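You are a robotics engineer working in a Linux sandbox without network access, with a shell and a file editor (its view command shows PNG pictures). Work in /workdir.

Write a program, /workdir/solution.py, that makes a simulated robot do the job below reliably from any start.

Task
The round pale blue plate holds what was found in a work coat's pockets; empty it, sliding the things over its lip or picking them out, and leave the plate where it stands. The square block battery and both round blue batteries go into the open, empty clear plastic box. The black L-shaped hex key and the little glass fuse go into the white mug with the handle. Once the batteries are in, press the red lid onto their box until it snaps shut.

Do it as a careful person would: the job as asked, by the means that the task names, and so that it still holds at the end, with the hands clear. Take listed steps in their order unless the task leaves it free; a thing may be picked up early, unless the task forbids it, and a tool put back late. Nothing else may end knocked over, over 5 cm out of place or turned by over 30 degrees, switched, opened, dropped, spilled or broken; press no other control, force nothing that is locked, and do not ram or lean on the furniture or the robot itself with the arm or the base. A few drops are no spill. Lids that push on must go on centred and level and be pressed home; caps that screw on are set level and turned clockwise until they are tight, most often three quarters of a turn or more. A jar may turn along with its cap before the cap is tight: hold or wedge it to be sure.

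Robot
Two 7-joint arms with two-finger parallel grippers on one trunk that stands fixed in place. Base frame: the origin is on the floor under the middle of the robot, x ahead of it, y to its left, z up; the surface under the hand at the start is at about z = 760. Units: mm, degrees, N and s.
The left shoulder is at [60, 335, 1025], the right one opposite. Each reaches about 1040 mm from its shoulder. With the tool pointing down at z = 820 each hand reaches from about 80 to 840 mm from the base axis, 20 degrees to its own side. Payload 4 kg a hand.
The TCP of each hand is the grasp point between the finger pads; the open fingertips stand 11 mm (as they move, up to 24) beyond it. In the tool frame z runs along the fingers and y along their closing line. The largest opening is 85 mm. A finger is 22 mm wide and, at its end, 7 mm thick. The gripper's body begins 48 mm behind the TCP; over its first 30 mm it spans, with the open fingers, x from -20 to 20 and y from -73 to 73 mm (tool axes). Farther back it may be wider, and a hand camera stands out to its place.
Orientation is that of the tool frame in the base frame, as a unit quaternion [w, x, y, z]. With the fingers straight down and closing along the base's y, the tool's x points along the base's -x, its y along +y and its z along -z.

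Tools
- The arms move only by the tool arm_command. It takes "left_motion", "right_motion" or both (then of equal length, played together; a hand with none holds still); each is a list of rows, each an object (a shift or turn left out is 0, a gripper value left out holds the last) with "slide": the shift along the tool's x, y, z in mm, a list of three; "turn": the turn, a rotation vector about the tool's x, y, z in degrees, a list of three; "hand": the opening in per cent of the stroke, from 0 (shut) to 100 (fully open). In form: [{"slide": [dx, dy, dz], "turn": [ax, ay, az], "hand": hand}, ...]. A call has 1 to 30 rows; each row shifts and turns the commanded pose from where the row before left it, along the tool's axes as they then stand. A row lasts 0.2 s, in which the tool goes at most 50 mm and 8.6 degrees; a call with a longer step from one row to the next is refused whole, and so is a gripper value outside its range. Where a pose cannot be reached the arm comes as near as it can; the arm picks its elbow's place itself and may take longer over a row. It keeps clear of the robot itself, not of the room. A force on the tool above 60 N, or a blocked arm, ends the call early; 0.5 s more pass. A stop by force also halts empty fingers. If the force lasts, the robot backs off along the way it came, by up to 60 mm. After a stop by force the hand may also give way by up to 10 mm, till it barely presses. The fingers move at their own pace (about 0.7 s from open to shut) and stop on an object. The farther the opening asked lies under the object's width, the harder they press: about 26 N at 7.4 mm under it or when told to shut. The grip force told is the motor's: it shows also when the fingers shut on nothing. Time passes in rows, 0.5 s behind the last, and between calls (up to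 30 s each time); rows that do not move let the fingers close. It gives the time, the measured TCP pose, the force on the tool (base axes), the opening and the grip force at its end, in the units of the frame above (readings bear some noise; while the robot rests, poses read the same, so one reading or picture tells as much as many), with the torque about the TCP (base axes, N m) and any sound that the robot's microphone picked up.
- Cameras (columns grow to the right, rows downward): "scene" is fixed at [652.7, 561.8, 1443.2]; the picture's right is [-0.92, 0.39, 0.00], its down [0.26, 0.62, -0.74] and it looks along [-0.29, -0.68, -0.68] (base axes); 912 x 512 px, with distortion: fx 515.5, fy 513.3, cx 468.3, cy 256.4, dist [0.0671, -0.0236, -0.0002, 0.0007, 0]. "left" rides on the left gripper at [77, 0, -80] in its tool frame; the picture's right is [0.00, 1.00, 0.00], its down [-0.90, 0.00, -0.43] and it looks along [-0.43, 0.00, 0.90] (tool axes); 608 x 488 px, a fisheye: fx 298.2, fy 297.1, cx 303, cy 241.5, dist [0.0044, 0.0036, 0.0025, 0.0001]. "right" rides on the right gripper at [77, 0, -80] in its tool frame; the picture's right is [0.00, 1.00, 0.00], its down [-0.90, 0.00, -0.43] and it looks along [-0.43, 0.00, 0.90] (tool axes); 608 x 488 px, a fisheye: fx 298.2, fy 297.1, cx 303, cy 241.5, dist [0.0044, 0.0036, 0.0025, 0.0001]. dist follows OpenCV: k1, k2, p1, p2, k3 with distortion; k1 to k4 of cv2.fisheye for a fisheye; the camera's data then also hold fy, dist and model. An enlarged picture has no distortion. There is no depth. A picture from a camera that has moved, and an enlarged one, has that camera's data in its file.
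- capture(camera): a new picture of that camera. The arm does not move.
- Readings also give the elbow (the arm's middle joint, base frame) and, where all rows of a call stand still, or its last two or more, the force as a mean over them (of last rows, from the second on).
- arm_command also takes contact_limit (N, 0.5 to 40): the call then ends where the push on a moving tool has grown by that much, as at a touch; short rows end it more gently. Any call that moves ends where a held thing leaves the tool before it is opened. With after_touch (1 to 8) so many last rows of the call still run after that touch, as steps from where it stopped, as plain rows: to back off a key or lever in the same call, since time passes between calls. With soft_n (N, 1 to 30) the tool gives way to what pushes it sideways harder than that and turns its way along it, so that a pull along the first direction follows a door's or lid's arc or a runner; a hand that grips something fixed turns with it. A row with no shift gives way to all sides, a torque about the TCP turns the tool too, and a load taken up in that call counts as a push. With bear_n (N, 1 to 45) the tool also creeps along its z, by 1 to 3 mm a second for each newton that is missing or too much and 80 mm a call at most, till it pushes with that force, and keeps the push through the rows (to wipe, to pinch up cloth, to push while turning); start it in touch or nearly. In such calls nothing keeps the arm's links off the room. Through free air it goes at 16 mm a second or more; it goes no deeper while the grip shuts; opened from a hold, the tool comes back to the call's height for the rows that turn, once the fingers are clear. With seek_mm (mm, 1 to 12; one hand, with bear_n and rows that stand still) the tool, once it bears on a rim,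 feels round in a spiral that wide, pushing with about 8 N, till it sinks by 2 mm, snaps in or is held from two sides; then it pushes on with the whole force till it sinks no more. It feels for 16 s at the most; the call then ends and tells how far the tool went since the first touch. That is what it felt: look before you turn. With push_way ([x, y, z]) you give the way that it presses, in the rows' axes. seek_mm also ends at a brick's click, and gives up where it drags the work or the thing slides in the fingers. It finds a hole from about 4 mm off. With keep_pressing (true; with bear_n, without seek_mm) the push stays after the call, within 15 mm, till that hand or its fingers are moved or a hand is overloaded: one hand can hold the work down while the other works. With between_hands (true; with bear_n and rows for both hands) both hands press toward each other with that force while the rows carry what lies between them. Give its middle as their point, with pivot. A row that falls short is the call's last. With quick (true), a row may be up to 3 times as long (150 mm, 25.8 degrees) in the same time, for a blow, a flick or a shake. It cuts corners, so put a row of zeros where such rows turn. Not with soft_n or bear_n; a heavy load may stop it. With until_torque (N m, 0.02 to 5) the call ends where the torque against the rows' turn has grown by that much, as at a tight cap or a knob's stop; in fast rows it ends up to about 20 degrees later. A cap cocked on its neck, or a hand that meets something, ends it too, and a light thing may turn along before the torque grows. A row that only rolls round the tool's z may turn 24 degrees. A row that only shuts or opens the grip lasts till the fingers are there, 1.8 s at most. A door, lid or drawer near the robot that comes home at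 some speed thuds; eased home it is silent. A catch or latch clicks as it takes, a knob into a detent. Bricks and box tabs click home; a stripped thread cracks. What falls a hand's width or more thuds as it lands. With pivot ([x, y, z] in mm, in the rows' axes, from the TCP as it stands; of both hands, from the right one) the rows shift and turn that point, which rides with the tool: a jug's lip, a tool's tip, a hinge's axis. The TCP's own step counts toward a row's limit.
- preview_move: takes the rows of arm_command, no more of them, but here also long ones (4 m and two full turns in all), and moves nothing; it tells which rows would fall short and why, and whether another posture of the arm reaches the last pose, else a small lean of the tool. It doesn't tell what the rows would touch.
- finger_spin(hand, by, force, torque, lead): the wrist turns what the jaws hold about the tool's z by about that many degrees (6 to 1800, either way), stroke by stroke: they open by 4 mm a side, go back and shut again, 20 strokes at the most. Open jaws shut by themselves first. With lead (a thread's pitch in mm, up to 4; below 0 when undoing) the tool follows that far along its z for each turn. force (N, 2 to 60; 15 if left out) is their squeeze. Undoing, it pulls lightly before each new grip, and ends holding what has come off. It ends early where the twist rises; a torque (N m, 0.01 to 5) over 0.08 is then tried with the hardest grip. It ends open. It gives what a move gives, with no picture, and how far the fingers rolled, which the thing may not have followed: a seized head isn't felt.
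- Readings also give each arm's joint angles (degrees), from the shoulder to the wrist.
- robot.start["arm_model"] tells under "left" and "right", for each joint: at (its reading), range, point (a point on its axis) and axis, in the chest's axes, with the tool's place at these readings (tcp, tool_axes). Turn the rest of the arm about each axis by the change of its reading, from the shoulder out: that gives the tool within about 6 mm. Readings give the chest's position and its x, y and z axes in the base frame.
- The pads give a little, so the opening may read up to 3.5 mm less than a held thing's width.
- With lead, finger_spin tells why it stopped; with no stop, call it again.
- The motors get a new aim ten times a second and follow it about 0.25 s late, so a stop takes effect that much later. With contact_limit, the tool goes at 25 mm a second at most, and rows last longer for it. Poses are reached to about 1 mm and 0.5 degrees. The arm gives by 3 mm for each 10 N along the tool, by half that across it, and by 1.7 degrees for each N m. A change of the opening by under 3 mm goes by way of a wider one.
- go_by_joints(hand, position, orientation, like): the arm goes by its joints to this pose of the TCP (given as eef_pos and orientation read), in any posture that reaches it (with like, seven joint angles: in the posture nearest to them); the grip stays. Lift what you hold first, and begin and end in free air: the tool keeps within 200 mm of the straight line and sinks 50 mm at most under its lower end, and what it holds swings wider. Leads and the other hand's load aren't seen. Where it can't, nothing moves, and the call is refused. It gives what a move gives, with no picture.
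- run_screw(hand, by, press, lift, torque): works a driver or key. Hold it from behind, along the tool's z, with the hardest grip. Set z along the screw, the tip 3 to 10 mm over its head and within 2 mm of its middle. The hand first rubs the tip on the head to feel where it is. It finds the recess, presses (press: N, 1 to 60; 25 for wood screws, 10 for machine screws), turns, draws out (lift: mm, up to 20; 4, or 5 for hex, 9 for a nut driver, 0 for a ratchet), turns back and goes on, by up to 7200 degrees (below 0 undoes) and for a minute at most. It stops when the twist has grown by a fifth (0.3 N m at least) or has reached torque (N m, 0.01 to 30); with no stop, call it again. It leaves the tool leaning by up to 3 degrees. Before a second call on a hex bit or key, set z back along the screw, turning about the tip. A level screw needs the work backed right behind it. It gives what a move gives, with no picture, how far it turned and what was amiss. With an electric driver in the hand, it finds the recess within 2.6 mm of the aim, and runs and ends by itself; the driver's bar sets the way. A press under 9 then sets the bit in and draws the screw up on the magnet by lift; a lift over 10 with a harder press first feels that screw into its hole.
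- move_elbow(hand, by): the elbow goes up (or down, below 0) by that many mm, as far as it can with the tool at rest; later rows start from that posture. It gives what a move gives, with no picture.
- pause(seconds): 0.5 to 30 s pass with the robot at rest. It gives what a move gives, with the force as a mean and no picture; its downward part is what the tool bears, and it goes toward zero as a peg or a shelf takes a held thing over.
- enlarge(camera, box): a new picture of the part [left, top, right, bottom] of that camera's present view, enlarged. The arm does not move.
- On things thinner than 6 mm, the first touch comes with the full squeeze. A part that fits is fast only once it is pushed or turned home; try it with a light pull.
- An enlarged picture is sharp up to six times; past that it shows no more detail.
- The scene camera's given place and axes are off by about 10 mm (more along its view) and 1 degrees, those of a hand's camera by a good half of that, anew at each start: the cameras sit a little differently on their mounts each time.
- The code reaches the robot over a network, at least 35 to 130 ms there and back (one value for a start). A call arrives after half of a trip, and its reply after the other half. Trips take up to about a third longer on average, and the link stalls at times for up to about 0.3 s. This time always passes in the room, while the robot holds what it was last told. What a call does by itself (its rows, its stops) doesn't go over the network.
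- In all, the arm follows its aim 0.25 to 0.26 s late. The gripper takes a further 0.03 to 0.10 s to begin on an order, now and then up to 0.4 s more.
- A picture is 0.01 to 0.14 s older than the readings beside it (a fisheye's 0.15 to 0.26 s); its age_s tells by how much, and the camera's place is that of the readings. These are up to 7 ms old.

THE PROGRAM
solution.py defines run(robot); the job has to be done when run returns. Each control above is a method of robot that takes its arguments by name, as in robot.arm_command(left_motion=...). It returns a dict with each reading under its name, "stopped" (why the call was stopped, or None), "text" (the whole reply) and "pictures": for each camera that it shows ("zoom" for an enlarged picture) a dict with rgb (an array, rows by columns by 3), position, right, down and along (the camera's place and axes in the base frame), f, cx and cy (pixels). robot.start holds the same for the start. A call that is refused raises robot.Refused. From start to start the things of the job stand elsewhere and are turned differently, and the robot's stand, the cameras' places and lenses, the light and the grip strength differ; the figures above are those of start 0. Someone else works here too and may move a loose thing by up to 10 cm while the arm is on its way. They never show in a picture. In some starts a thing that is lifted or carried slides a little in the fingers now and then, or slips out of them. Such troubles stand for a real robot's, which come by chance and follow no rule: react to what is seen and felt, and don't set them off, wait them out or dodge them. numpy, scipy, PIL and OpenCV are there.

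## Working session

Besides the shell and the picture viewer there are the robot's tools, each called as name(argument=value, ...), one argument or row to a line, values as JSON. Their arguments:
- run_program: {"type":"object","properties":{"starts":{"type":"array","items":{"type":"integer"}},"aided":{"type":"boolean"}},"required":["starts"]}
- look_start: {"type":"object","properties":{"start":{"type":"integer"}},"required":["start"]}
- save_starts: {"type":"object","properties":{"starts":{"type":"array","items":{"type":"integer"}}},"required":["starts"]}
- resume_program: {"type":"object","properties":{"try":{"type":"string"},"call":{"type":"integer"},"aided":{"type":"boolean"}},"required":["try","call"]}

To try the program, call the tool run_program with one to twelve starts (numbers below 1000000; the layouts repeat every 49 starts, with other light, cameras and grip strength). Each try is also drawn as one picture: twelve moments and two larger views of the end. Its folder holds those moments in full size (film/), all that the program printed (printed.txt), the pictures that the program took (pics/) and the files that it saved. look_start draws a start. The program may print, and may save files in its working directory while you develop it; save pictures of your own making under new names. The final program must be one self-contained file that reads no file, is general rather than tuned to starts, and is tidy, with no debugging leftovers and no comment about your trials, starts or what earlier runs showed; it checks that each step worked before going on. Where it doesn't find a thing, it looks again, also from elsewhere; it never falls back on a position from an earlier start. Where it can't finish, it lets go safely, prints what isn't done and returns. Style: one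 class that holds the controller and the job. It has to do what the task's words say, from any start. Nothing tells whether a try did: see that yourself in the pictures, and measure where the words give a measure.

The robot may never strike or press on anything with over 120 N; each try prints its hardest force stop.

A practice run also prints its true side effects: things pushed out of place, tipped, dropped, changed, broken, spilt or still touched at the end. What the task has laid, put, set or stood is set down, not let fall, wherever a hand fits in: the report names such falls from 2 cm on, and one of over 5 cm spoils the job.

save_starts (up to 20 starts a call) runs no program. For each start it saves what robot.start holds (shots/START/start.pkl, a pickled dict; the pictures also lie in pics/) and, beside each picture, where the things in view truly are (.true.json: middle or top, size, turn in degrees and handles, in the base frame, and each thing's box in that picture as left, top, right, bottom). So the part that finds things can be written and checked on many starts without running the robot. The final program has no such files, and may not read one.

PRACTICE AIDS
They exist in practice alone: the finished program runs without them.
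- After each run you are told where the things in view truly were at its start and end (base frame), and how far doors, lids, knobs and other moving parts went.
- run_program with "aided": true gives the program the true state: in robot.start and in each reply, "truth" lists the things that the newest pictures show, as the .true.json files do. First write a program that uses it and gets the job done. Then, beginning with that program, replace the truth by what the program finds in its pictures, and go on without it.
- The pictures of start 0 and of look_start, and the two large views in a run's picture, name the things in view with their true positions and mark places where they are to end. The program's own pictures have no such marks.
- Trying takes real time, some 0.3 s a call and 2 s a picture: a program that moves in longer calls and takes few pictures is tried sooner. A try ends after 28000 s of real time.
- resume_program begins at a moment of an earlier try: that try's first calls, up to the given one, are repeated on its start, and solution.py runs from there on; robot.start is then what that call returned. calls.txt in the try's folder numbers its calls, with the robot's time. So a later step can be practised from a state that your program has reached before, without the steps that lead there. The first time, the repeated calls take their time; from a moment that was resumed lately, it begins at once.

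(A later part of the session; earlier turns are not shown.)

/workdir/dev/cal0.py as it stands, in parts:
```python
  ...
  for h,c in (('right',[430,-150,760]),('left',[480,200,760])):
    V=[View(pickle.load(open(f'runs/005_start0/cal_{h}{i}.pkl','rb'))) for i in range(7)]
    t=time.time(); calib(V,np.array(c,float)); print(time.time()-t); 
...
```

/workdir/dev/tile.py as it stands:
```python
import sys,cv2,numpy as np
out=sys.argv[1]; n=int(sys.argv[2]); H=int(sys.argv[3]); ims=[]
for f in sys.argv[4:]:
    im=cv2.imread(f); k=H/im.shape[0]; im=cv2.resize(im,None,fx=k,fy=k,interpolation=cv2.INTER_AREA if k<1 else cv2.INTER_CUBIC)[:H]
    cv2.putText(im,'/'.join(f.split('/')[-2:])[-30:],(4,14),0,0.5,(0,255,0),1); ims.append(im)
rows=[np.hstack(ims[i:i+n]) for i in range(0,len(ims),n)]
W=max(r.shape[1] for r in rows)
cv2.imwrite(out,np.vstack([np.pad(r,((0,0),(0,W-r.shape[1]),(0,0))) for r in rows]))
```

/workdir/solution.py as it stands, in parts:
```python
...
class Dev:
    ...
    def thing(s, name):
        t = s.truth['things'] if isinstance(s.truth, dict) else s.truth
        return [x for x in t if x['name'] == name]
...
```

```bash
cd /workdir/dev; sed -i "s#runs/005#runs/006#" cal1.py; python3 cal1.py
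```

```text
right med 0.17 [ 5.72  4.03  5.54  0.11  0.11 -0.56 -0.   -0.01  0.01]
[  5   9  12  18  28  44  75 190 479 486 192 104  74  57  42  44  41  39
  36  42  36  34  46  46]
right med 0.157 [ 5.91  4.47  3.23  0.08  0.02 -0.34  0.   -0.    0.  ]
[[ 0.    0.27  0.22  0.02 -0.02 -0.  ]
 [-0.25  0.04 -0.2   0.06  0.05 -0.  ]
 [ 0.29  0.01  0.15 -0.03 -0.03  0.  ]
 [ 0.    0.25  0.12 -0.02  0.01 -0.04]
 [-0.02 -0.    0.25  0.05  0.03  0.01]
 [-0.01  0.14 -0.09 -0.04 -0.03 -0.01]
 [ 0.36 -0.43 -0.25 -0.05 -0.02 -0.  ]]
[ 10  10   7  10  13  28  33  50 106 209 661 373 140  68  52  46  43  37
  34  51  33  41  34  38]
right med 0.155 [ 5.8   4.81  1.46 -0.16 -0.02 -0.3   1.26 -0.36  1.9 ]
[[ 0.05  0.16  0.24  0.01 -0.01 -0.  ]
 [-0.22  0.22 -0.14  0.16  0.07  0.01]
 [ 0.28  0.11  0.06 -0.06 -0.01  0.01]
 [-0.11  0.08  0.1  -0.07 -0.   -0.04]
 [ 0.11  0.2   0.12  0.04 -0.03 -0.  ]
 [-0.07  0.09 -0.2   0.01 -0.01 -0.01]
 [ 0.33 -0.55 -0.08 -0.11  0.    0.  ]]
[  7   5  11  11  14  12  21  43  49  92 189 629 420 165  69  54  44  48
  38  35  50  32  42  37]
left med 0.199 [-4.11  1.23 -2.78 -0.38  0.17 -0.07 -0.   -0.   -0.  ]
[  4   8   5   9  13  15  28  98 208 226 112 120 130 137 146 177 319 428
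 279 127  74  56  56  37]
left med 0.17 [-3.62  1.35 -2.26 -0.33  0.09  0.04  0.   -0.    0.  ]
[[-0.25 -0.41 -0.14 -0.04  0.   -0.04]
 [ 0.06  0.08  0.02  0.02 -0.01  0.04]
 [ 0.1   0.28  0.09  0.05 -0.02 -0.01]
 [ 0.   -0.17 -0.11 -0.07  0.01 -0.02]
 [-0.18  0.24 -0.06  0.03  0.03  0.  ]
 [ 0.11 -0.03 -0.14 -0.02 -0.03  0.04]
 [-0.07  0.1   0.2   0.    0.03  0.  ]]
[  3   6  12   7   9  21  31  58 168 277 153 131 115 147 169 226 453 426
 200 102  46  45  44  41]
left med 0.169 [-3.66  1.69 -4.45 -0.58  0.06  0.09  1.27 -0.22  1.76]
[[-0.3  -0.6  -0.1  -0.06 -0.02 -0.04]
 [-0.08  0.31  0.05  0.15 -0.02  0.04]
 [-0.02  0.37 -0.03 -0.01 -0.   -0.01]
 [ 0.04 -0.24 -0.08 -0.13  0.01 -0.03]
 [-0.1   0.5  -0.21  0.01 -0.01 -0.  ]
 [ 0.12 -0.19 -0.22  0.01  0.06  0.06]
 [ 0.13 -0.05  0.31 -0.04 -0.02 -0.  ]]
[  8   4   4   6  10  14  13  26  34 129 241 225 119 124 141 135 192 338
 484 315 142  63  55  47]
```

```bash
cd /workdir
cat > dev/base2.py <<'E'
import numpy as np, cv2, pickle, os, sys
from scipy.spatial.transform import Rotation as Rot
np.set_printoptions(precision=1, suppress=True)
def ori(yaw=0, pitch=0, roll=0): return Rot.from_euler('ZYX', [yaw, pitch, roll], degrees=True).as_matrix() @ np.diag([-1.0, 1, -1])
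def tip(w): return 11+13*np.sqrt(max(0,1-(w/85)**2))
class Dev:
    def __init__(s, robot):
        s.r = robot; s.last = dict(robot.start); s.truth = robot.start.get('truth'); s.aim={}; s.ang={}
        for h in ('left','right'):
            s.aim[h]=s.pose(h); a=Rot.from_matrix(s.aim[h][1]@np.diag([-1.0,1,-1])).as_euler('ZYX',degrees=True)
            if h=='right' and a[0]>90: a[0]-=360
            if h=='left' and a[0]<-90: a[0]+=360
            s.ang[h]=a
    def note(s, rep):
        s.last.update(rep)
        if rep.get('truth'): s.truth = rep['truth']
        for l in rep['text'].split('\n'):
            if 'sound' in l or 'heard' in l or 'click' in l: print('   >>',l)
        return rep
    def pose(s, h):
        q = s.last[h + '_orientation']
        return np.array(s.last[h + '_eef_pos'], float), Rot.from_quat([*q[1:], q[0]]).as_matrix()
    def cmd(s, h, rows, **k): return s.note(s.r.arm_command(**{h + '_motion': rows}, **k))
    def go(s, h, p, ang=None, step=45, turn=8, hand=None, say=None, still=0, **k):
        p = np.array(p, float); p0,R0=s.aim[h]; a0=s.ang[h]; a1=a0 if ang is None else np.r_[ang,0,0][:3].astype(float)
        n = max(1, int(np.ceil(max(np.linalg.norm(p - p0) / step, np.linalg.norm(a1-a0) / turn))))
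        rows=[]; Rc=R0
        for i in range(1,n+1):
            Rn=ori(*(a0+(a1-a0)*i/n)); row={'slide':(Rc.T@(p-p0)/n).tolist(),'turn':Rot.from_matrix(Rc.T@Rn).as_rotvec(degrees=True).tolist()}
            if hand is not None: row['hand']=float(hand/.85)
            rows.append(row); Rc=Rn
        rows+=[{}]*still
        for i in range(0, len(rows), 30):
            rep = s.cmd(h, rows[i:i + 30], **k)
            if rep['stopped']: break
        s.ang[h]=a1; s.aim[h]=(p,Rc)
        if rep['stopped'] or np.linalg.norm(s.pose(h)[0]-p)>6: s.aim[h]=(s.pose(h)[0],Rc); say=say or 'short'
        if say: s.say(h, say, rep)
        return rep
    def fine(s,h,p,ang=None,tol=0.6,say=None):
        p=np.array(p,float); s.go(h,p,ang,still=1)
        for i in range(4):
            e=p-s.pose(h)[0]
            if np.linalg.norm(e)<tol: break
            s.go(h,s.aim[h][0]+0.7*e)
        if say: s.say(h,say,s.last)
    def by(s,h,d,**k): return s.go(h,s.aim[h][0]+d,**k)
    def say(s, h, tag, rep):
        p, Rn = s.pose(h)
        print(h[0], tag, p, 'F', rep.get(h + '_wrist_force'), 'w', rep.get(h + '_width'), 'g', rep.get(h + '_gripper_force'), 't', rep.get('time_s'), (rep.get('stopped') or '')[:70])
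    def grip(s, h, mm, n=1):
        rep = s.cmd(h, [{'hand': float(np.clip(mm / 85 * 100, 0, 100))}]*n); s.say(h, 'grip %.1f' % mm, rep); return rep
    def pic(s, cam, name=None, box=None, wait=True):
        if wait: s.note(s.r.pause(seconds=0.5))
        rep = s.note(s.r.capture(camera=cam) if box is None else s.r.enlarge(camera=cam, box=box))
        p = dict(rep['pictures']['zoom' if box is not None else cam])
        if name:
            p['truth'] = rep.get('truth'); p['read'] = {k: v for k, v in s.last.items() if k not in ('pictures', 'text', 'truth')}
            pickle.dump(p, open(name + '.pkl', 'wb')); cv2.imwrite(name + '.png', p['rgb'][:, :, ::-1])
        return p
    def zoom(s,name,P,half=50):
        c=s.r.start['pictures'].get('scene') or dict(position=np.array([652.7,561.8,1443.2]),right=np.array([-0.9213,0.3888,0]),down=np.array([0.2632,0.6236,-0.7361]),along=np.array([-0.2862,-0.6782,-0.6768]),f=515.5,cx=468.3,cy=256.4)
        q=np.array(P)-c['position']; u=c['cx']+c['f']*(q@c['right'])/(q@c['along']); v=c['cy']+c['f']*(q@c['down'])/(q@c['along'])
        s.pic('scene',name,[int(max(0,u-half)),int(max(0,v-half)),int(min(912,u+half)),int(min(512,v+half))],wait=False)
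    def tell(s,*names):
        for x in s.truth:
            if x['name'] in names: print('   T',x['name'],x['centre'],x.get('yaw'),x.get('tilt'),x.get('foot_top_z'))
E
cat > dev/e5.py <<'E'
def run(robot):
    d = Dev(robot)
    box=np.array([490,240,827.]); mug=np.array([303,-296,855.])
    d.go('right',[350,-380,1100])
    h='left'
    def pick(h,xy,ztip,yaw,wid,opening,squeeze,pitch=0):
        R=ori(yaw,pitch); p=np.r_[xy,ztip+11*abs(np.sin(np.radians(pitch)))]-24*R[:,2]
        d.go(h,p+[0,0,130],(yaw,pitch),hand=opening); d.fine(h,p+[0,0,35]); d.go(h,p,step=4,contact_limit=3,say='down')
        d.grip(h,max(0,wid-squeeze)); d.by(h,[0,0,30],step=8); d.by(h,[0,0,110],step=25,say='up'); return p
    def put(h,xy,yaw,z,opening):
        d.go(h,[*xy,d.aim[h][0][2]],(yaw,0)); d.go(h,[*xy,z+15],step=20); d.go(h,[*xy,z-5],step=2,contact_limit=2.5,say='put'); d.grip(h,opening); d.go(h,[*xy,930],step=20)
    pick(h,[428,-103],790,90,18,36,8); put(h,box[:2]+[0,-35],0,820,28)
    pick(h,[378,-44],766,86,14,28,8); put(h,box[:2]+[0,25],0,795,22)
    pick(h,[347,-71],766,92,14,26,8); put(h,box[:2]+[0,0],0,795,22)
    d.go(h,box+[50,0,120],(0,0)); d.pic(h,'inbox'); d.tell('block battery','aa battery','food box','hex key')
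    d.go(h,[380,380,1100],(0,0))
    h='right'
    pick(h,[439,-33],764.7,-90,6,20,4); d.pic(h,'fuse_held')
    d.go(h,[*mug[:2],930],(-90,0)); d.fine(h,[*mug[:2],885]); d.go(h,[*mug[:2],825],step=3,contact_limit=2,say='mug'); d.by(h,[0,0,1.5]); d.zoom('z_fuse',mug); d.tell('glass fuse'); d.grip(h,9); d.go(h,[*mug[:2],930],step=15)
    d.go(h,mug+[77,0,70],(0,0)); d.pic(h,'fuse_in'); d.tell('glass fuse','mug')
    p=pick(h,[366,-85.5],764.7,-180,5,20,8,25); d.pic(h,'key_held'); d.zoom('z_key',p+[0,0,140]); d.tell('hex key')
    d.by(h,[0,0,80]); 
    R=ori(-100,-50); 
    d.go(h,mug+[0,0,130]-24*R[:,2]+R[:,0]*11,(-100,-50)); d.pic(h,'key_over'); d.zoom('z_key2',mug+[0,0,60],80); d.tell('hex key')
E
cat dev/base2.py dev/e5.py > solution.py
```

```text
(no output)
```

run_program(
  starts=[0],
  aided=true,
)

```text
start 0: the program ran to its end; ended at 130 s after 88 calls; force stops 0; side effects: none; picture: runs/007_start0/film.png
truly, at the start (base frame, mm): block battery middle [428.0, -103.0, 788.0], turned -90.0 degrees; food box middle [490.0, 240.0, 797.0], turned -90.0 degrees; aa battery middle [378.0, -44.0, 771.0], turned -94.0 degrees; aa battery middle [347.0, -82.0, 772.0], turned -88.0 degrees; glass fuse middle [439.0, -33.0, 767.0], turned -90.0 degrees; mug middle [318.0, -305.0, 807.0], turned -30.0 degrees; hex key middle [401.0, -70.0, 767.0], turned 0.0 degrees; plate middle [397.0, -68.0, 774.0], turned -90.0 degrees; brown wire middle [279.0, -131.0, 762.0]; white wire middle [272.0, -138.0, 762.0]; black extension lead middle [451.0, 72.0, 765.0]; red wire tangle middle [258.0, -132.0, 762.0], turned -89.0 degrees; old toothbrush middle [298.0, 201.0, 771.0], turned -79.0 degrees; tweezer leaf middle [340.0, 261.0,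 767.0], turned to 3.2 degrees (shut 3.0, open 0.0); lid middle [610.0, -150.0, 778.0], turned -90.0 degrees; cross bit middle [274.0, 192.0, 775.0], turned 10.0 degrees
truly, at the end (base frame, mm): block battery middle [489.0, 204.0, 794.0], turned -178.0 degrees; food box middle [488.0, 240.0, 796.0], turned -89.0 degrees; aa battery middle [486.0, 268.0, 777.0], turned -180.0 degrees; aa battery middle [479.0, 245.0, 777.0], turned 180.0 degrees; glass fuse middle [439.0, -33.0, 767.0], turned -90.0 degrees; mug middle [319.0, -305.0, 807.0], turned -29.0 degrees; hex key middle [401.0, -70.0, 767.0], turned 0.0 degrees; white wire middle [272.0, -138.0, 762.0]; brown wire middle [279.0, -131.0, 762.0]; red wire tangle middle [258.0, -132.0, 762.0], turned -89.0 degrees; plate middle [397.0, -68.0, 774.0], turned -90.0 degrees; sensor ribbon middle [361.0, 403.0, 775.0]; battery bracket middle [389.0, 371.0, 770.0], turned -90.0 degrees; kitchen scale tare button middle [534.0, -395.0, 779.0], slid to -0.0 (shut 0.0, open 2.0); flex bracket middle [386.0, 338.0, 770.0], turned -90.0 degrees; board flex cable middle [343.0, 349.0, 770.0], turned -90.0 degrees
truly, parts that move: tweezer leaf turns from 3 (shut) to 0 (open) degrees: 3.2 at the start, 3.2 to 3.2 on the way, 3.2 at the end; kitchen scale tare button slides from 0 (shut) to 2 (open) mm: -0 at the start, -0 to -0 on the way, -0 at the end; screwdriver swivel cap turns from 0 (shut) to 360 (open) degrees: 0 at the start, 0 to 0 on the way, 0 at the end
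, 0.3, -0.4] w 17.4 g 24.3 t 13.7 
l put [491.1 204.4 835.5] F [0.5, 0.5, 0.0] w 17.4 g 23.3 t 19.6 stopped in row 2 (left hand): the force on the tool changed by as much
l grip 28.0 [491.3 205.3 835.5] F [0.9, 0.4, 0.1] w 27.6 g 0.1 t 20.6 
l down [376.7 -43.8 789.7] F [-0.9, 0.1, -0.5] w 27.6 g 0.1 t 31.8 
l grip 6.0 [376.2 -44.  790.5] F [-0.4, 0.8, -0.3] w 14.5 g 20.4 t 33.0 
l up [375.6 -43.4 928.1] F [0.2, 0.1, 0.2] w 14.5 g 20.5 t 35.9 
l put [489.3 265.4 796.1] F [0.7, 1.0, 0.7] w 14.5 g 19.9 t 42.9 stopped in row 9 (left hand): the force on the tool changed by as much
l grip 22.0 [488.2 265.7 796.5] F [0.3, -0.1, -0.7] w 21.9 g 0.0 t 43.9 
l down [346.5 -71.1 791.7] F [0.2, 0.5, -0.4] w 26.1 g 0.3 t 53.6 
l grip 6.0 [346.2 -70.9 790.4] F [0.1, -0.2, 0.2] w 13.8 g 16.8 t 54.6 
l up [348.6 -69.5 931.7] F [-0.1, -0.3, -0.5] w 13.8 g 17.1 t 57.7 
l put [489.8 240.  799.7] F [0.5, -0.2, 0.6] w 13.8 g 17.4 t 64.4 stopped in row 7 (left hand): the force on the tool changed by as much
l grip 22.0 [489.  240.6 800.8] F [0.2, 0.0, 2.1] w 21.8 g 0.2 t 65.4 
   T block battery [489.0, 204.0, 794.0] -178.0 0 [770.0, 819.0]
   T food box [488.0, 240.0, 796.0] -89.0 0 [766.0, 827.0]
   T aa battery [486.0, 268.0, 777.0] -180.0 13 [769.0, 786.0]
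   T aa battery [479.0, 245.0, 777.0] 180.0 39 [767.0, 787.0]
   T hex key [401.0, -70.0, 767.0] 0.0 0 [764.0, 770.0]
r down [439.7 -29.4 794.4] F [-0.9, -0.1, 2.4] w 19.6 g 0.0 t 82.3 stopped in row 10 (right hand): the force on the tool changed by as mu
r grip 2.0 [439.4 -30.4 793.3] F [0.0, 0.0, -0.6] w 1.4 g 0.0 t 83.3 
r up [437.9 -31.4 935. ] F [-1.1, -0.3, 0.0] w 1.4 g 0.0 t 86.3 
r mug [ 303.1 -298.1  830.4] F [0.3, 0.6, 0.5] w 1.2 g 0.0 t 98.3 stopped in row 21 (right hand): the force on the tool changed by as mu
   T glass fuse [439.0, -33.0, 767.0] -90.0 30 [763.0, 771.0]
r grip 9.0 [ 303.5 -297.7  832.7] F [-0.7, 1.4, 2.6] w 5.0 g 0.1 t 100.0 
   T glass fuse [439.0, -33.0, 767.0] -90.0 30 [763.0, 771.0]
   T mug [319.0, -305.0, 807.0] -29.0 0 [760.0, 855.0]
r down [356.1 -85.1 792.5] F [-0.4, -0.2, -0.4] w 20.1 g 0.1 t 119.0 
r grip 0.0 [356.1 -84.7 794.8] F [-1.0, -0.3, 6.9] w 0.2 g 16.3 t 120.2 
r short [356.9 -83.5 801.9] F [0.3, 0.7, 0.3] w 0.2 g 20.4 t 121.3 stopped in row 3 (right hand): the held thing left the tool; the comma
r up [354.3 -86.  912.4] F [-0.6, 0.0, -0.2] w 0.2 g 19.9 t 122.9 
   T hex key [401.0, -70.0, 767.0] 0.0 0 [764.0, 770.0]
   T hex key [401.0, -70.0, 767.0] 0.0 0 [764.0, 770.0]
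```

```bash
cd /workdir; cd $(ls -d runs/* | tail -1); pwd; cat printed.txt; python3 ../../dev/tile.py ../../view/a.png 4 400 inbox.png fuse_held.png z_fuse.png fuse_in.png key_held.png z_key.png key_over.png z_key2.png
```

```text
/workdir/runs/007_start0
l down [ 428.1 -102.5  814.3] F [-0.4, -0.1, -1.2] w 36.5 g 0.1 t 9.0 
l grip 10.0 [ 428.9 -102.7  814.1] F [-0.5, 1.1, 0.3] w 17.4 g 23.3 t 10.7 
l up [ 428.5 -103.1  956.7] F [-0.3, 0.3, -0.4] w 17.4 g 24.3 t 13.7 
l put [491.1 204.4 835.5] F [0.5, 0.5, 0.0] w 17.4 g 23.3 t 19.6 stopped in row 2 (left hand): the force on the tool changed by as much
l grip 28.0 [491.3 205.3 835.5] F [0.9, 0.4, 0.1] w 27.6 g 0.1 t 20.6 
l down [376.7 -43.8 789.7] F [-0.9, 0.1, -0.5] w 27.6 g 0.1 t 31.8 
l grip 6.0 [376.2 -44.  790.5] F [-0.4, 0.8, -0.3] w 14.5 g 20.4 t 33.0 
l up [375.6 -43.4 928.1] F [0.2, 0.1, 0.2] w 14.5 g 20.5 t 35.9 
l put [489.3 265.4 796.1] F [0.7, 1.0, 0.7] w 14.5 g 19.9 t 42.9 stopped in row 9 (left hand): the force on the tool changed by as much
l grip 22.0 [488.2 265.7 796.5] F [0.3, -0.1, -0.7] w 21.9 g 0.0 t 43.9 
l down [346.5 -71.1 791.7] F [0.2, 0.5, -0.4] w 26.1 g 0.3 t 53.6 
l grip 6.0 [346.2 -70.9 790.4] F [0.1, -0.2, 0.2] w 13.8 g 16.8 t 54.6 
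l up [348.6 -69.5 931.7] F [-0.1, -0.3, -0.5] w 13.8 g 17.1 t 57.7 
l put [489.8 240.  799.7] F [0.5, -0.2, 0.6] w 13.8 g 17.4 t 64.4 stopped in row 7 (left hand): the force on the tool changed by as much
l grip 22.0 [489.  240.6 800.8] F [0.2, 0.0, 2.1] w 21.8 g 0.2 t 65.4 
   T block battery [489.0, 204.0, 794.0] -178.0 0 [770.0, 819.0]
   T food box [488.0, 240.0, 796.0] -89.0 0 [766.0, 827.0]
   T aa battery [486.0, 268.0, 777.0] -180.0 13 [769.0, 786.0]
   T aa battery [479.0, 245.0, 777.0] 180.0 39 [767.0, 787.0]
   T hex key [401.0, -70.0, 767.0] 0.0 0 [764.0, 770.0]
r down [439.7 -29.4 794.4] F [-0.9, -0.1, 2.4] w 19.6 g 0.0 t 82.3 stopped in row 10 (right hand): the force on the tool changed by as mu
r grip 2.0 [439.4 -30.4 793.3] F [0.0, 0.0, -0.6] w 1.4 g 0.0 t 83.3 
r up [437.9 -31.4 935. ] F [-1.1, -0.3, 0.0] w 1.4 g 0.0 t 86.3 
r mug [ 303.1 -298.1  830.4] F [0.3, 0.6, 0.5] w 1.2 g 0.0 t 98.3 stopped in row 21 (right hand): the force on the tool changed by as mu
   T glass fuse [439.0, -33.0, 767.0] -90.0 30 [763.0, 771.0]
r grip 9.0 [ 303.5 -297.7  832.7] F [-0.7, 1.4, 2.6] w 5.0 g 0.1 t 100.0 
   T glass fuse [439.0, -33.0, 767.0] -90.0 30 [763.0, 771.0]
   T mug [319.0, -305.0, 807.0] -29.0 0 [760.0, 855.0]
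r down [356.1 -85.1 792.5] F [-0.4, -0.2, -0.4] w 20.1 g 0.1 t 119.0 
r grip 0.0 [356.1 -84.7 794.8] F [-1.0, -0.3, 6.9] w 0.2 g 16.3 t 120.2 
r short [356.9 -83.5 801.9] F [0.3, 0.7, 0.3] w 0.2 g 20.4 t 121.3 stopped in row 3 (right hand): the held thing left the tool; the comma
r up [354.3 -86.  912.4] F [-0.6, 0.0, -0.2] w 0.2 g 19.9 t 122.9 
   T hex key [401.0, -70.0, 767.0] 0.0 0 [764.0, 770.0]
   T hex key [401.0, -70.0, 767.0] 0.0 0 [764.0, 770.0]
```

View /workdir/view/a.png

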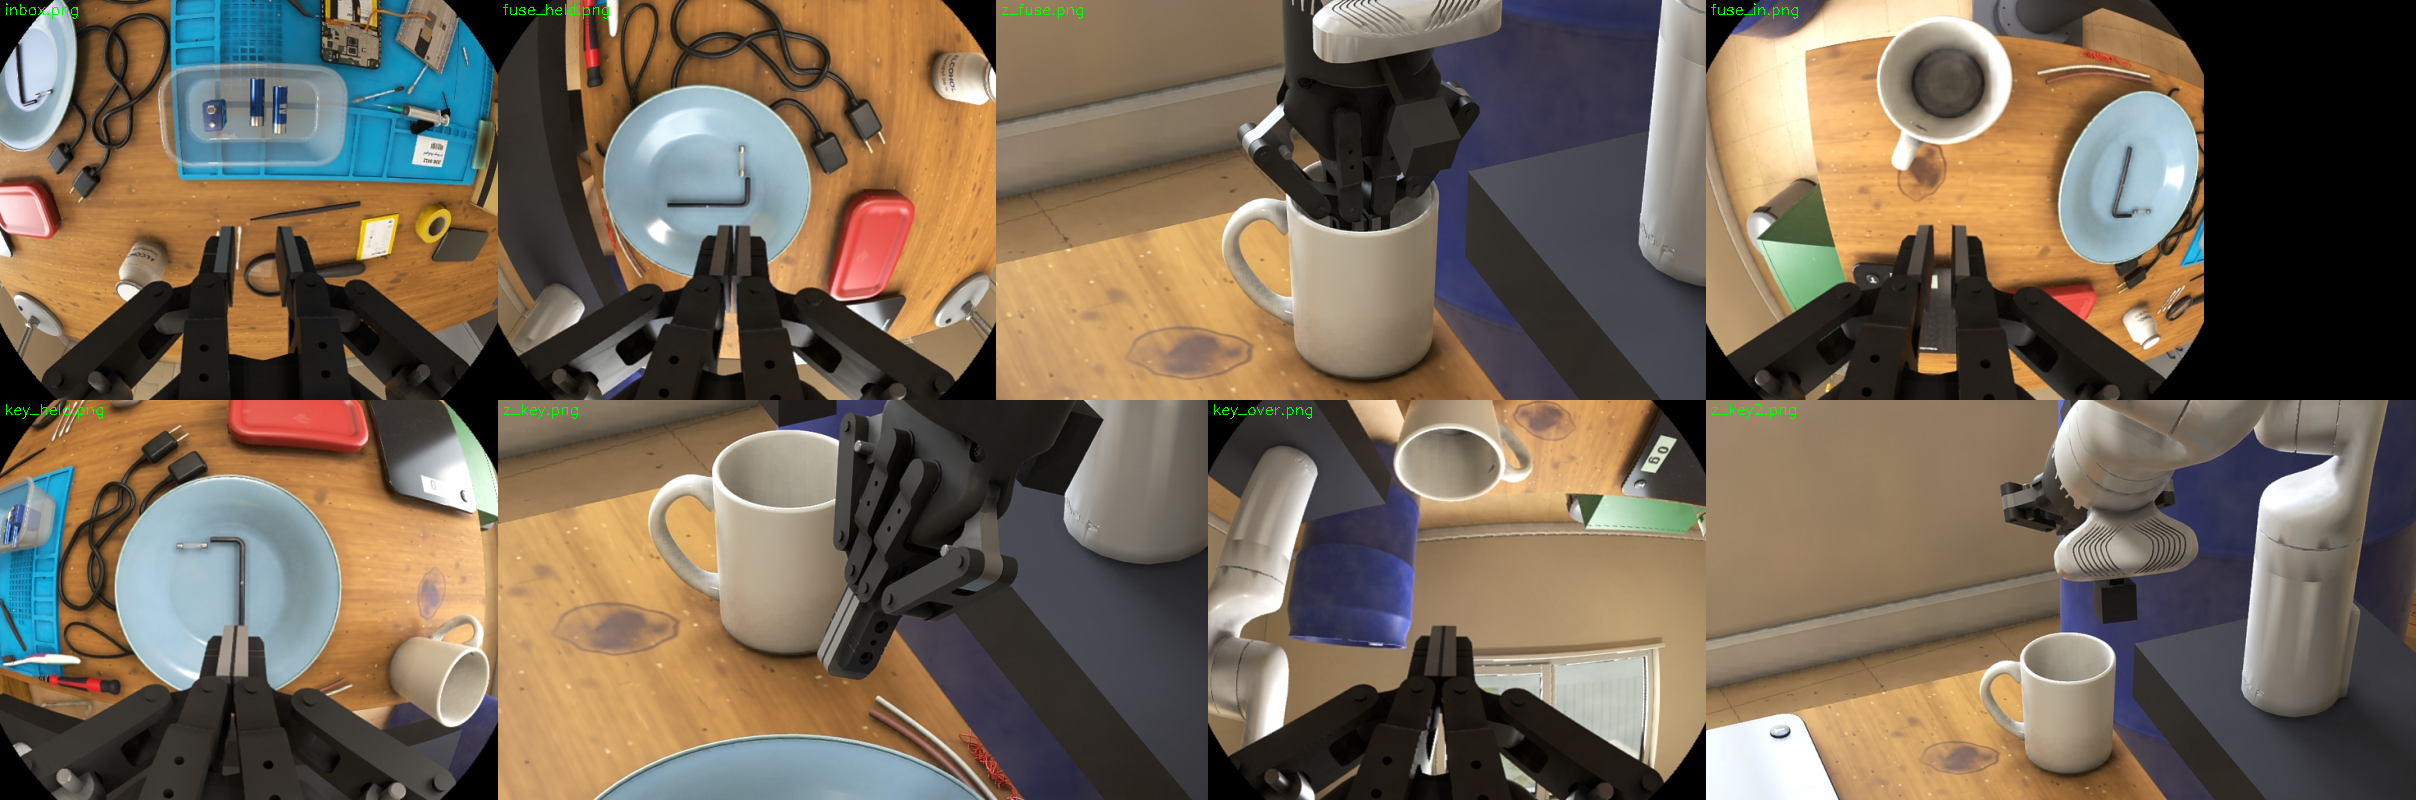

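```bash
cd /workdir
cat > dev/e6.py <<'E'
def run(robot):
    d = Dev(robot)
    box=np.array([490,240,827.]); mug=np.array([303,-296,855.])
    d.go('left',[380,380,1100],(0,0))
    h='right'
    def pick(h,xy,yaw,opens,final,pitch=0):
        R=ori(yaw,pitch); p=np.r_[xy,764+11*abs(np.sin(np.radians(pitch)))]-24*R[:,2]
        d.go(h,p+[0,0,130],(yaw,pitch),hand=opens[0]); d.fine(h,p+[0,0,35]); d.fine(h,p+[0,0,11])
        for i,o in enumerate(opens):
            if i: d.grip(h,o)
            d.by(h,[0,0,d.pose(h)[0][2]*-1+p[2]-3],step=1,contact_limit=2.5,say='down')
        d.grip(h,final); d.by(h,[0,0,30],step=8); d.by(h,[0,0,110],step=25,say='up'); return p
    pick(h,[439,-39.5],-90,[15,10],2); d.pic(h,'fuse_held')
    d.go(h,[*mug[:2],930],(-90,0)); d.fine(h,[*mug[:2],885]); d.go(h,[*mug[:2],825],step=3,contact_limit=2,say='mug'); d.by(h,[0,0,1.5]); d.zoom('z_fuse',mug); d.tell('glass fuse'); d.grip(h,9); d.go(h,[*mug[:2],930],step=15)
    d.go(h,mug+[77,0,70],(0,0)); d.pic(h,'fuse_in'); d.tell('glass fuse','mug')
    # key, with the AA at its end moved first
    R=ori(-90,0); d.go(h,[347,-71,920],(-88,0),hand=24); d.fine(h,[347,-71,815]); d.go(h,[347,-71,790],step=4); d.grip(h,6); d.by(h,[0,0,40]); d.go(h,[385,-10,830]); d.go(h,[385,-10,791],step=4,contact_limit=3); d.grip(h,20); d.by(h,[0,0,100])
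    p=pick(h,[361,-85.5],-180,[15],0,0); d.pic(h,'key_held'); d.zoom('z_key',p+[0,0,140]); d.tell('hex key')
    d.by(h,[0,0,80]); 
    R=ori(-100,-65); 
    mid=np.array([50,0,21.5])
    d.go(h,mug+[0,0,90]-R@mid,(-100,-65)); d.pic(h,'key_over'); d.zoom('z_key2',mug+[0,0,60],80); d.tell('hex key'); print(d.last['right_joint angles'])
    off=np.array([np.nan]*3)
    t=[x for x in d.truth if x['name']=='hex key'][0]['centre']; e=np.r_[mug[:2]-t[:2],0]; print('corr',e)
    d.by(h,e); d.by(h,[0,0,-70],step=10); d.by(h,[0,0,-80],step=2,contact_limit=3,say='keydown'); d.pic(h,'key_down'); d.zoom('z_key3',mug+[0,0,10],60); d.tell('hex key')
    d.grip(h,14); d.by(h,[0,0,60],step=10); d.by(h,[0,0,100]); d.go(h,mug+[77,0,100],(0,0)); d.pic(h,'key_in'); d.tell('hex key','glass fuse','mug')
    # lid with the left hand
    d.go(h,[350,-400,1100],(0,0))
    h='left'
    d.go(h,[500,100,1000],(0,0)); d.go(h,[566.5,-150,900],(90,0),hand=26); d.fine(h,[566.5,-150,825]); d.pic(h,'lid_a')
    d.go(h,[566.5,-150,803],step=1,contact_limit=2,say='lid down'); d.pic(h,'lid_b'); d.tell('lid'); d.grip(h,0); d.pic(h,'lid_c'); d.tell('lid')
    d.by(h,[0,0,30],step=5); d.by(h,[0,0,60],step=15,say='up'); d.pic(h,'lid_d'); d.zoom('z_lid',[600,-150,880],70); d.tell('lid')
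E
cat dev/base2.py dev/e6.py > solution.py
```

```text
(no output)
```

run_program(
  starts=[0],
  aided=true,
)

```text
start 0: the program ran to its end; ended at 135 s after 98 calls; force stops 0; side effects: food box/cap is still touched; picture: runs/008_start0/film.png
truly, at the start (base frame, mm): block battery middle [428.0, -103.0, 788.0], turned -90.0 degrees; food box middle [490.0, 240.0, 797.0], turned -90.0 degrees; aa battery middle [378.0, -44.0, 771.0], turned -94.0 degrees; aa battery middle [347.0, -82.0, 772.0], turned -88.0 degrees; glass fuse middle [439.0, -33.0, 767.0], turned -90.0 degrees; mug middle [318.0, -305.0, 807.0], turned -30.0 degrees; hex key middle [401.0, -70.0, 767.0], turned 0.0 degrees; plate middle [397.0, -68.0, 774.0], turned -90.0 degrees; brown wire middle [279.0, -131.0, 762.0]; white wire middle [272.0, -138.0, 762.0]; black extension lead middle [451.0, 72.0, 765.0]; red wire tangle middle [258.0, -132.0, 762.0], turned -89.0 degrees; old toothbrush middle [298.0, 201.0, 771.0], turned -79.0 degrees; tweezer leaf middle [340.0, 261.0, 767.0], turned to 3.2 degrees (shut 3.0, open 0.0); lid middle [610.0, -150.0, 778.0], turned -90.0 degrees; cross bit middle [274.0, 192.0, 775.0], turned 10.0 degrees
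truly, at the end (base frame, mm): block battery middle [429.0, -105.0, 788.0], turned -90.0 degrees; food box middle [490.0, 240.0, 797.0], turned -90.0 degrees; aa battery middle [376.0, -44.0, 771.0], turned -88.0 degrees; aa battery middle [390.0, -22.0, 774.0], turned -86.0 degrees; glass fuse middle [287.0, -290.0, 770.0], turned -91.0 degrees; mug middle [318.0, -305.0, 807.0], turned -30.0 degrees; hex key middle [382.0, -79.0, 767.0], turned -100.0 degrees; lid middle [608.0, -150.0, 867.0], turned -90.0 degrees; extension lead coupler middle [532.0, -21.0, 768.0], turned -57.0 degrees; extension lead plug middle [573.0, 11.0, 768.0], turned -51.0 degrees; plate middle [397.0, -68.0, 774.0], turned -90.0 degrees; kitchen scale middle [620.0, -340.0, 769.0], turned -90.0 degrees; kitchen scale tare button middle [534.0, -395.0, 779.0], slid to -0.0 (shut 0.0, open 2.0); black extension lead middle [451.0, 72.0, 765.0]; alcohol dispenser middle [690.0, 90.0, 801.0], turned -90.0 degrees; brown wire middle [279.0, -131.0, 762.0]
truly, parts that move: tweezer leaf turns from 3 (shut) to 0 (open) degrees: 3.2 at the start, 3.2 to 3.2 on the way, 3.2 at the end; screwdriver swivel cap turns from 0 (shut) to 360 (open) degrees: 0 at the start, 0 to 0 on the way, 0 at the end; kitchen scale tare button slides from 0 (shut) to 2 (open) mm: -0 at the start, -0 to -0 on the way, -0 at the end
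 w 14.5 g 0.0 t 17.6 stopped in row 14 (right hand): the force on the tool changed by as mu
r grip 10.0 [437.7 -39.  788.5] F [-1.5, -1.3, 1.0] w 9.3 g 0.5 t 18.6 
r down [438.5 -39.2 788.2] F [-0.3, 0.7, 0.3] w 9.3 g 0.1 t 19.8 stopped in row 3 (right hand): the force on the tool changed by as muc
r grip 2.0 [438.5 -39.3 788.4] F [-0.6, 0.5, 0.6] w 6.5 g 24.9 t 20.8 
r up [437.  -41.6 928.6] F [-0.3, -0.5, -0.4] w 6.5 g 12.5 t 24.3 
r mug [ 302.9 -296.4  832.8] F [0.1, 0.1, 0.2] w 6.5 g 12.4 t 33.7 stopped in row 19 (right hand): the force on the tool changed by as mu
   T glass fuse [303.0, -290.0, 813.0] -90.0 31 [808.0, 817.0]
r grip 9.0 [ 302.2 -296.5  834.8] F [0.6, 0.4, -0.1] w 10.0 g 0.1 t 35.9 
   T glass fuse [287.0, -290.0, 770.0] -91.0 150 [766.0, 774.0]
   T mug [318.0, -305.0, 807.0] -30.0 0 [760.0, 855.0]
r grip 6.0 [347.5 -70.  789.9] F [-0.2, -0.1, -0.3] w 13.8 g 18.6 t 52.3 
r short [385.4  -9.3 801.9] F [-0.1, -0.4, 1.1] w 13.8 g 18.1 t 56.5 stopped in row 9 (right hand): the force on the tool changed by as muc
r grip 20.0 [385.4  -9.3 802. ] F [0.2, -0.4, 0.6] w 20.3 g 0.3 t 57.5 
r down [361.3 -86.9 788.5] F [0.2, 0.1, 0.1] w 15.1 g 0.0 t 71.5 stopped in row 15 (right hand): the force on the tool changed by as mu
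r grip 0.0 [361.3 -86.8 788.7] F [-0.7, 1.2, 1.3] w 6.1 g 24.4 t 72.5 
r up [360.4 -88.  928.8] F [-0.3, -0.9, 0.2] w 0.1 g 20.1 t 76.0 stopped in row 5 (right hand): the held thing left the tool; the comma
   T hex key [382.0, -79.0, 767.0] -100.0 180 [764.0, 769.0]
   T hex key [382.0, -79.0, 767.0] -100.0 180 [764.0, 769.0]
[35.1, 34.4, -16.5, 108.4, 32.8, 102.2, 12.4]
corr [ -79. -217.    0.]
r keydown [ 223.4 -513.1  849.1] F [-0.6, 1.0, 0.3] w 0.1 g 20.8 t 97.7 
   T hex key [382.0, -79.0, 767.0] -100.0 180 [764.0, 769.0]
r grip 14.0 [ 223.3 -513.3  849.2] F [0.8, 0.1, -0.3] w 14.4 g 0.2 t 100.1 
   T glass fuse [287.0, -290.0, 770.0] -91.0 150 [766.0, 774.0]
   T mug [318.0, -305.0, 807.0] -30.0 0 [760.0, 855.0]
   T hex key [382.0, -79.0, 767.0] -100.0 180 [764.0, 769.0]
l lid down [ 565.8 -148.6  806.6] F [0.5, 0.8, 0.9] w 25.6 g 0.1 t 127.5 stopped in row 22 (left hand): the force on the tool changed by as muc
   T lid [610.0, -150.0, 778.0] -90.0 0 [770.0, 787.0]
l grip 0.0 [ 565.6 -149.   807.1] F [-0.2, 0.4, 0.5] w 12.0 g 26.1 t 129.7 
   T lid [609.0, -150.0, 778.0] -90.0 0 [770.0, 787.0]
l up [ 565.1 -148.1  896. ] F [-0.3, 0.8, -1.7] w 12.0 g 25.8 t 134.1 
   T lid [608.0, -150.0, 867.0] -90.0 0 [858.0, 876.0]
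```

```bash
cd /workdir; cd $(ls -d runs/* | tail -1); pwd; cat printed.txt; python3 ../../dev/tile.py ../../view/a.png 4 360 fuse_held.png fuse_in.png key_held.png key_over.png z_key2.png key_down.png z_key3.png key_in.png lid_b.png lid_c.png lid_d.png z_lid.png
```

```text
/workdir/runs/008_start0
r down [437.8 -39.  788.4] F [-0.2, 0.3, 1.1] w 14.5 g 0.0 t 17.6 stopped in row 14 (right hand): the force on the tool changed by as mu
r grip 10.0 [437.7 -39.  788.5] F [-1.5, -1.3, 1.0] w 9.3 g 0.5 t 18.6 
r down [438.5 -39.2 788.2] F [-0.3, 0.7, 0.3] w 9.3 g 0.1 t 19.8 stopped in row 3 (right hand): the force on the tool changed by as muc
r grip 2.0 [438.5 -39.3 788.4] F [-0.6, 0.5, 0.6] w 6.5 g 24.9 t 20.8 
r up [437.  -41.6 928.6] F [-0.3, -0.5, -0.4] w 6.5 g 12.5 t 24.3 
r mug [ 302.9 -296.4  832.8] F [0.1, 0.1, 0.2] w 6.5 g 12.4 t 33.7 stopped in row 19 (right hand): the force on the tool changed by as mu
   T glass fuse [303.0, -290.0, 813.0] -90.0 31 [808.0, 817.0]
r grip 9.0 [ 302.2 -296.5  834.8] F [0.6, 0.4, -0.1] w 10.0 g 0.1 t 35.9 
   T glass fuse [287.0, -290.0, 770.0] -91.0 150 [766.0, 774.0]
   T mug [318.0, -305.0, 807.0] -30.0 0 [760.0, 855.0]
r grip 6.0 [347.5 -70.  789.9] F [-0.2, -0.1, -0.3] w 13.8 g 18.6 t 52.3 
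r short [385.4  -9.3 801.9] F [-0.1, -0.4, 1.1] w 13.8 g 18.1 t 56.5 stopped in row 9 (right hand): the force on the tool changed by as muc
r grip 20.0 [385.4  -9.3 802. ] F [0.2, -0.4, 0.6] w 20.3 g 0.3 t 57.5 
r down [361.3 -86.9 788.5] F [0.2, 0.1, 0.1] w 15.1 g 0.0 t 71.5 stopped in row 15 (right hand): the force on the tool changed by as mu
r grip 0.0 [361.3 -86.8 788.7] F [-0.7, 1.2, 1.3] w 6.1 g 24.4 t 72.5 
r up [360.4 -88.  928.8] F [-0.3, -0.9, 0.2] w 0.1 g 20.1 t 76.0 stopped in row 5 (right hand): the held thing left the tool; the comma
   T hex key [382.0, -79.0, 767.0] -100.0 180 [764.0, 769.0]
   T hex key [382.0, -79.0, 767.0] -100.0 180 [764.0, 769.0]
[35.1, 34.4, -16.5, 108.4, 32.8, 102.2, 12.4]
corr [ -79. -217.    0.]
r keydown [ 223.4 -513.1  849.1] F [-0.6, 1.0, 0.3] w 0.1 g 20.8 t 97.7 
   T hex key [382.0, -79.0, 767.0] -100.0 180 [764.0, 769.0]
r grip 14.0 [ 223.3 -513.3  849.2] F [0.8, 0.1, -0.3] w 14.4 g 0.2 t 100.1 
   T glass fuse [287.0, -290.0, 770.0] -91.0 150 [766.0, 774.0]
   T mug [318.0, -305.0, 807.0] -30.0 0 [760.0, 855.0]
   T hex key [382.0, -79.0, 767.0] -100.0 180 [764.0, 769.0]
l lid down [ 565.8 -148.6  806.6] F [0.5, 0.8, 0.9] w 25.6 g 0.1 t 127.5 stopped in row 22 (left hand): the force on the tool changed by as muc
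   T lid [610.0, -150.0, 778.0] -90.0 0 [770.0, 787.0]
l grip 0.0 [ 565.6 -149.   807.1] F [-0.2, 0.4, 0.5] w 12.0 g 26.1 t 129.7 
   T lid [609.0, -150.0, 778.0] -90.0 0 [770.0, 787.0]
l up [ 565.1 -148.1  896. ] F [-0.3, 0.8, -1.7] w 12.0 g 25.8 t 134.1 
   T lid [608.0, -150.0, 867.0] -90.0 0 [858.0, 876.0]
```

View /workdir/view/a.png

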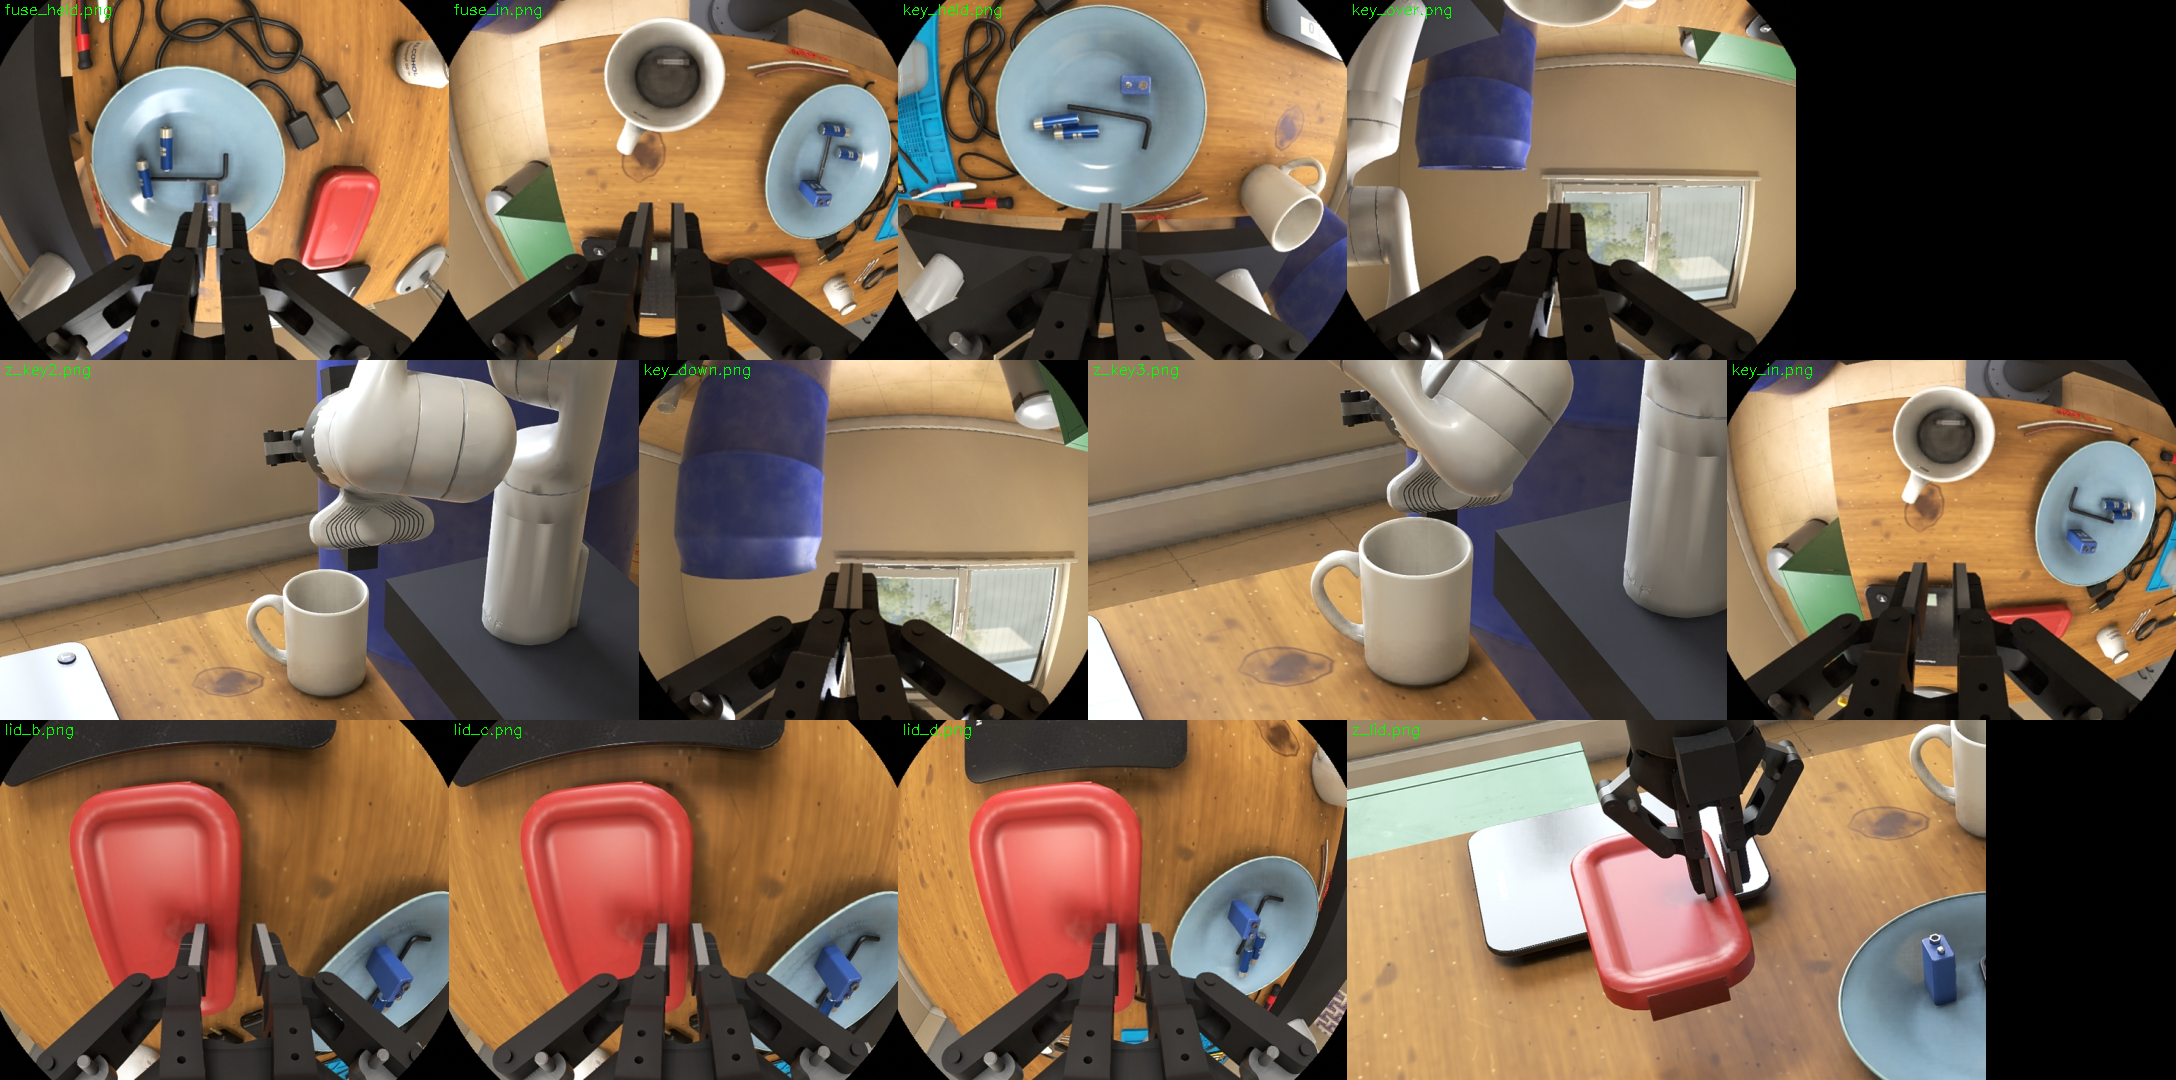

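```bash
cd /workdir
cat > dev/e7.py <<'E'
def run(robot):
    d = Dev(robot)
    box=np.array([490,240,827.]); mug=np.array([303,-296,855.])
    d.go('left',[380,380,1100],(0,0))
    h='right'
    d.go(h,[347,-71,920],(-88,0),hand=24); d.fine(h,[347,-71,815]); d.go(h,[347,-71,790],step=4); d.grip(h,6); d.by(h,[0,0,80]); d.go(h,[460,-220,870]); d.go(h,[460,-220,786],step=4,contact_limit=3); d.grip(h,20); d.by(h,[0,0,100])
    d.go(h,[428,-103,900],(-90,0),hand=30); d.fine(h,[428,-103,850]); d.go(h,[428,-103,815],step=4); d.grip(h,8); d.by(h,[0,0,80]); d.go(h,[410,-230,890]); d.go(h,[410,-230,811],step=4); d.grip(h,30); d.by(h,[0,0,100])
    for s in (8,20,35):
        k=d.thing('hex key') if 0 else None
        d.pic(h); t=[x for x in d.truth if x['name']=='hex key'][0]; print(t)
        u=np.array([np.cos(np.radians(t['yaw'])),np.sin(np.radians(t['yaw'])),0]); v=np.array([-u[1],u[0],0])
        p=np.array(t['centre'])+u*(-47.5+s)-15.5*v; p[2]=788
        d.go(h,p+[0,0,100],(t['yaw']-180,0),hand=14); d.fine(h,p+[0,0,11]); d.by(h,[0,0,-14],step=1,contact_limit=2.5,say='down'); d.grip(h,0)
        for i in range(3):
            d.by(h,[0,0,8],step=4,say='up'); d.tell('hex key')
        d.pic(h,'k%d'%s)
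        for i in range(3):
            d.say(h,'wait',d.note(robot.pause(seconds=2))); d.tell('hex key')
        d.by(h,[0,0,-26],step=2,contact_limit=3,say='back'); d.grip(h,14); d.by(h,[0,0,100])
E
cat dev/base2.py dev/e7.py > solution.py
```

```text
(no output)
```

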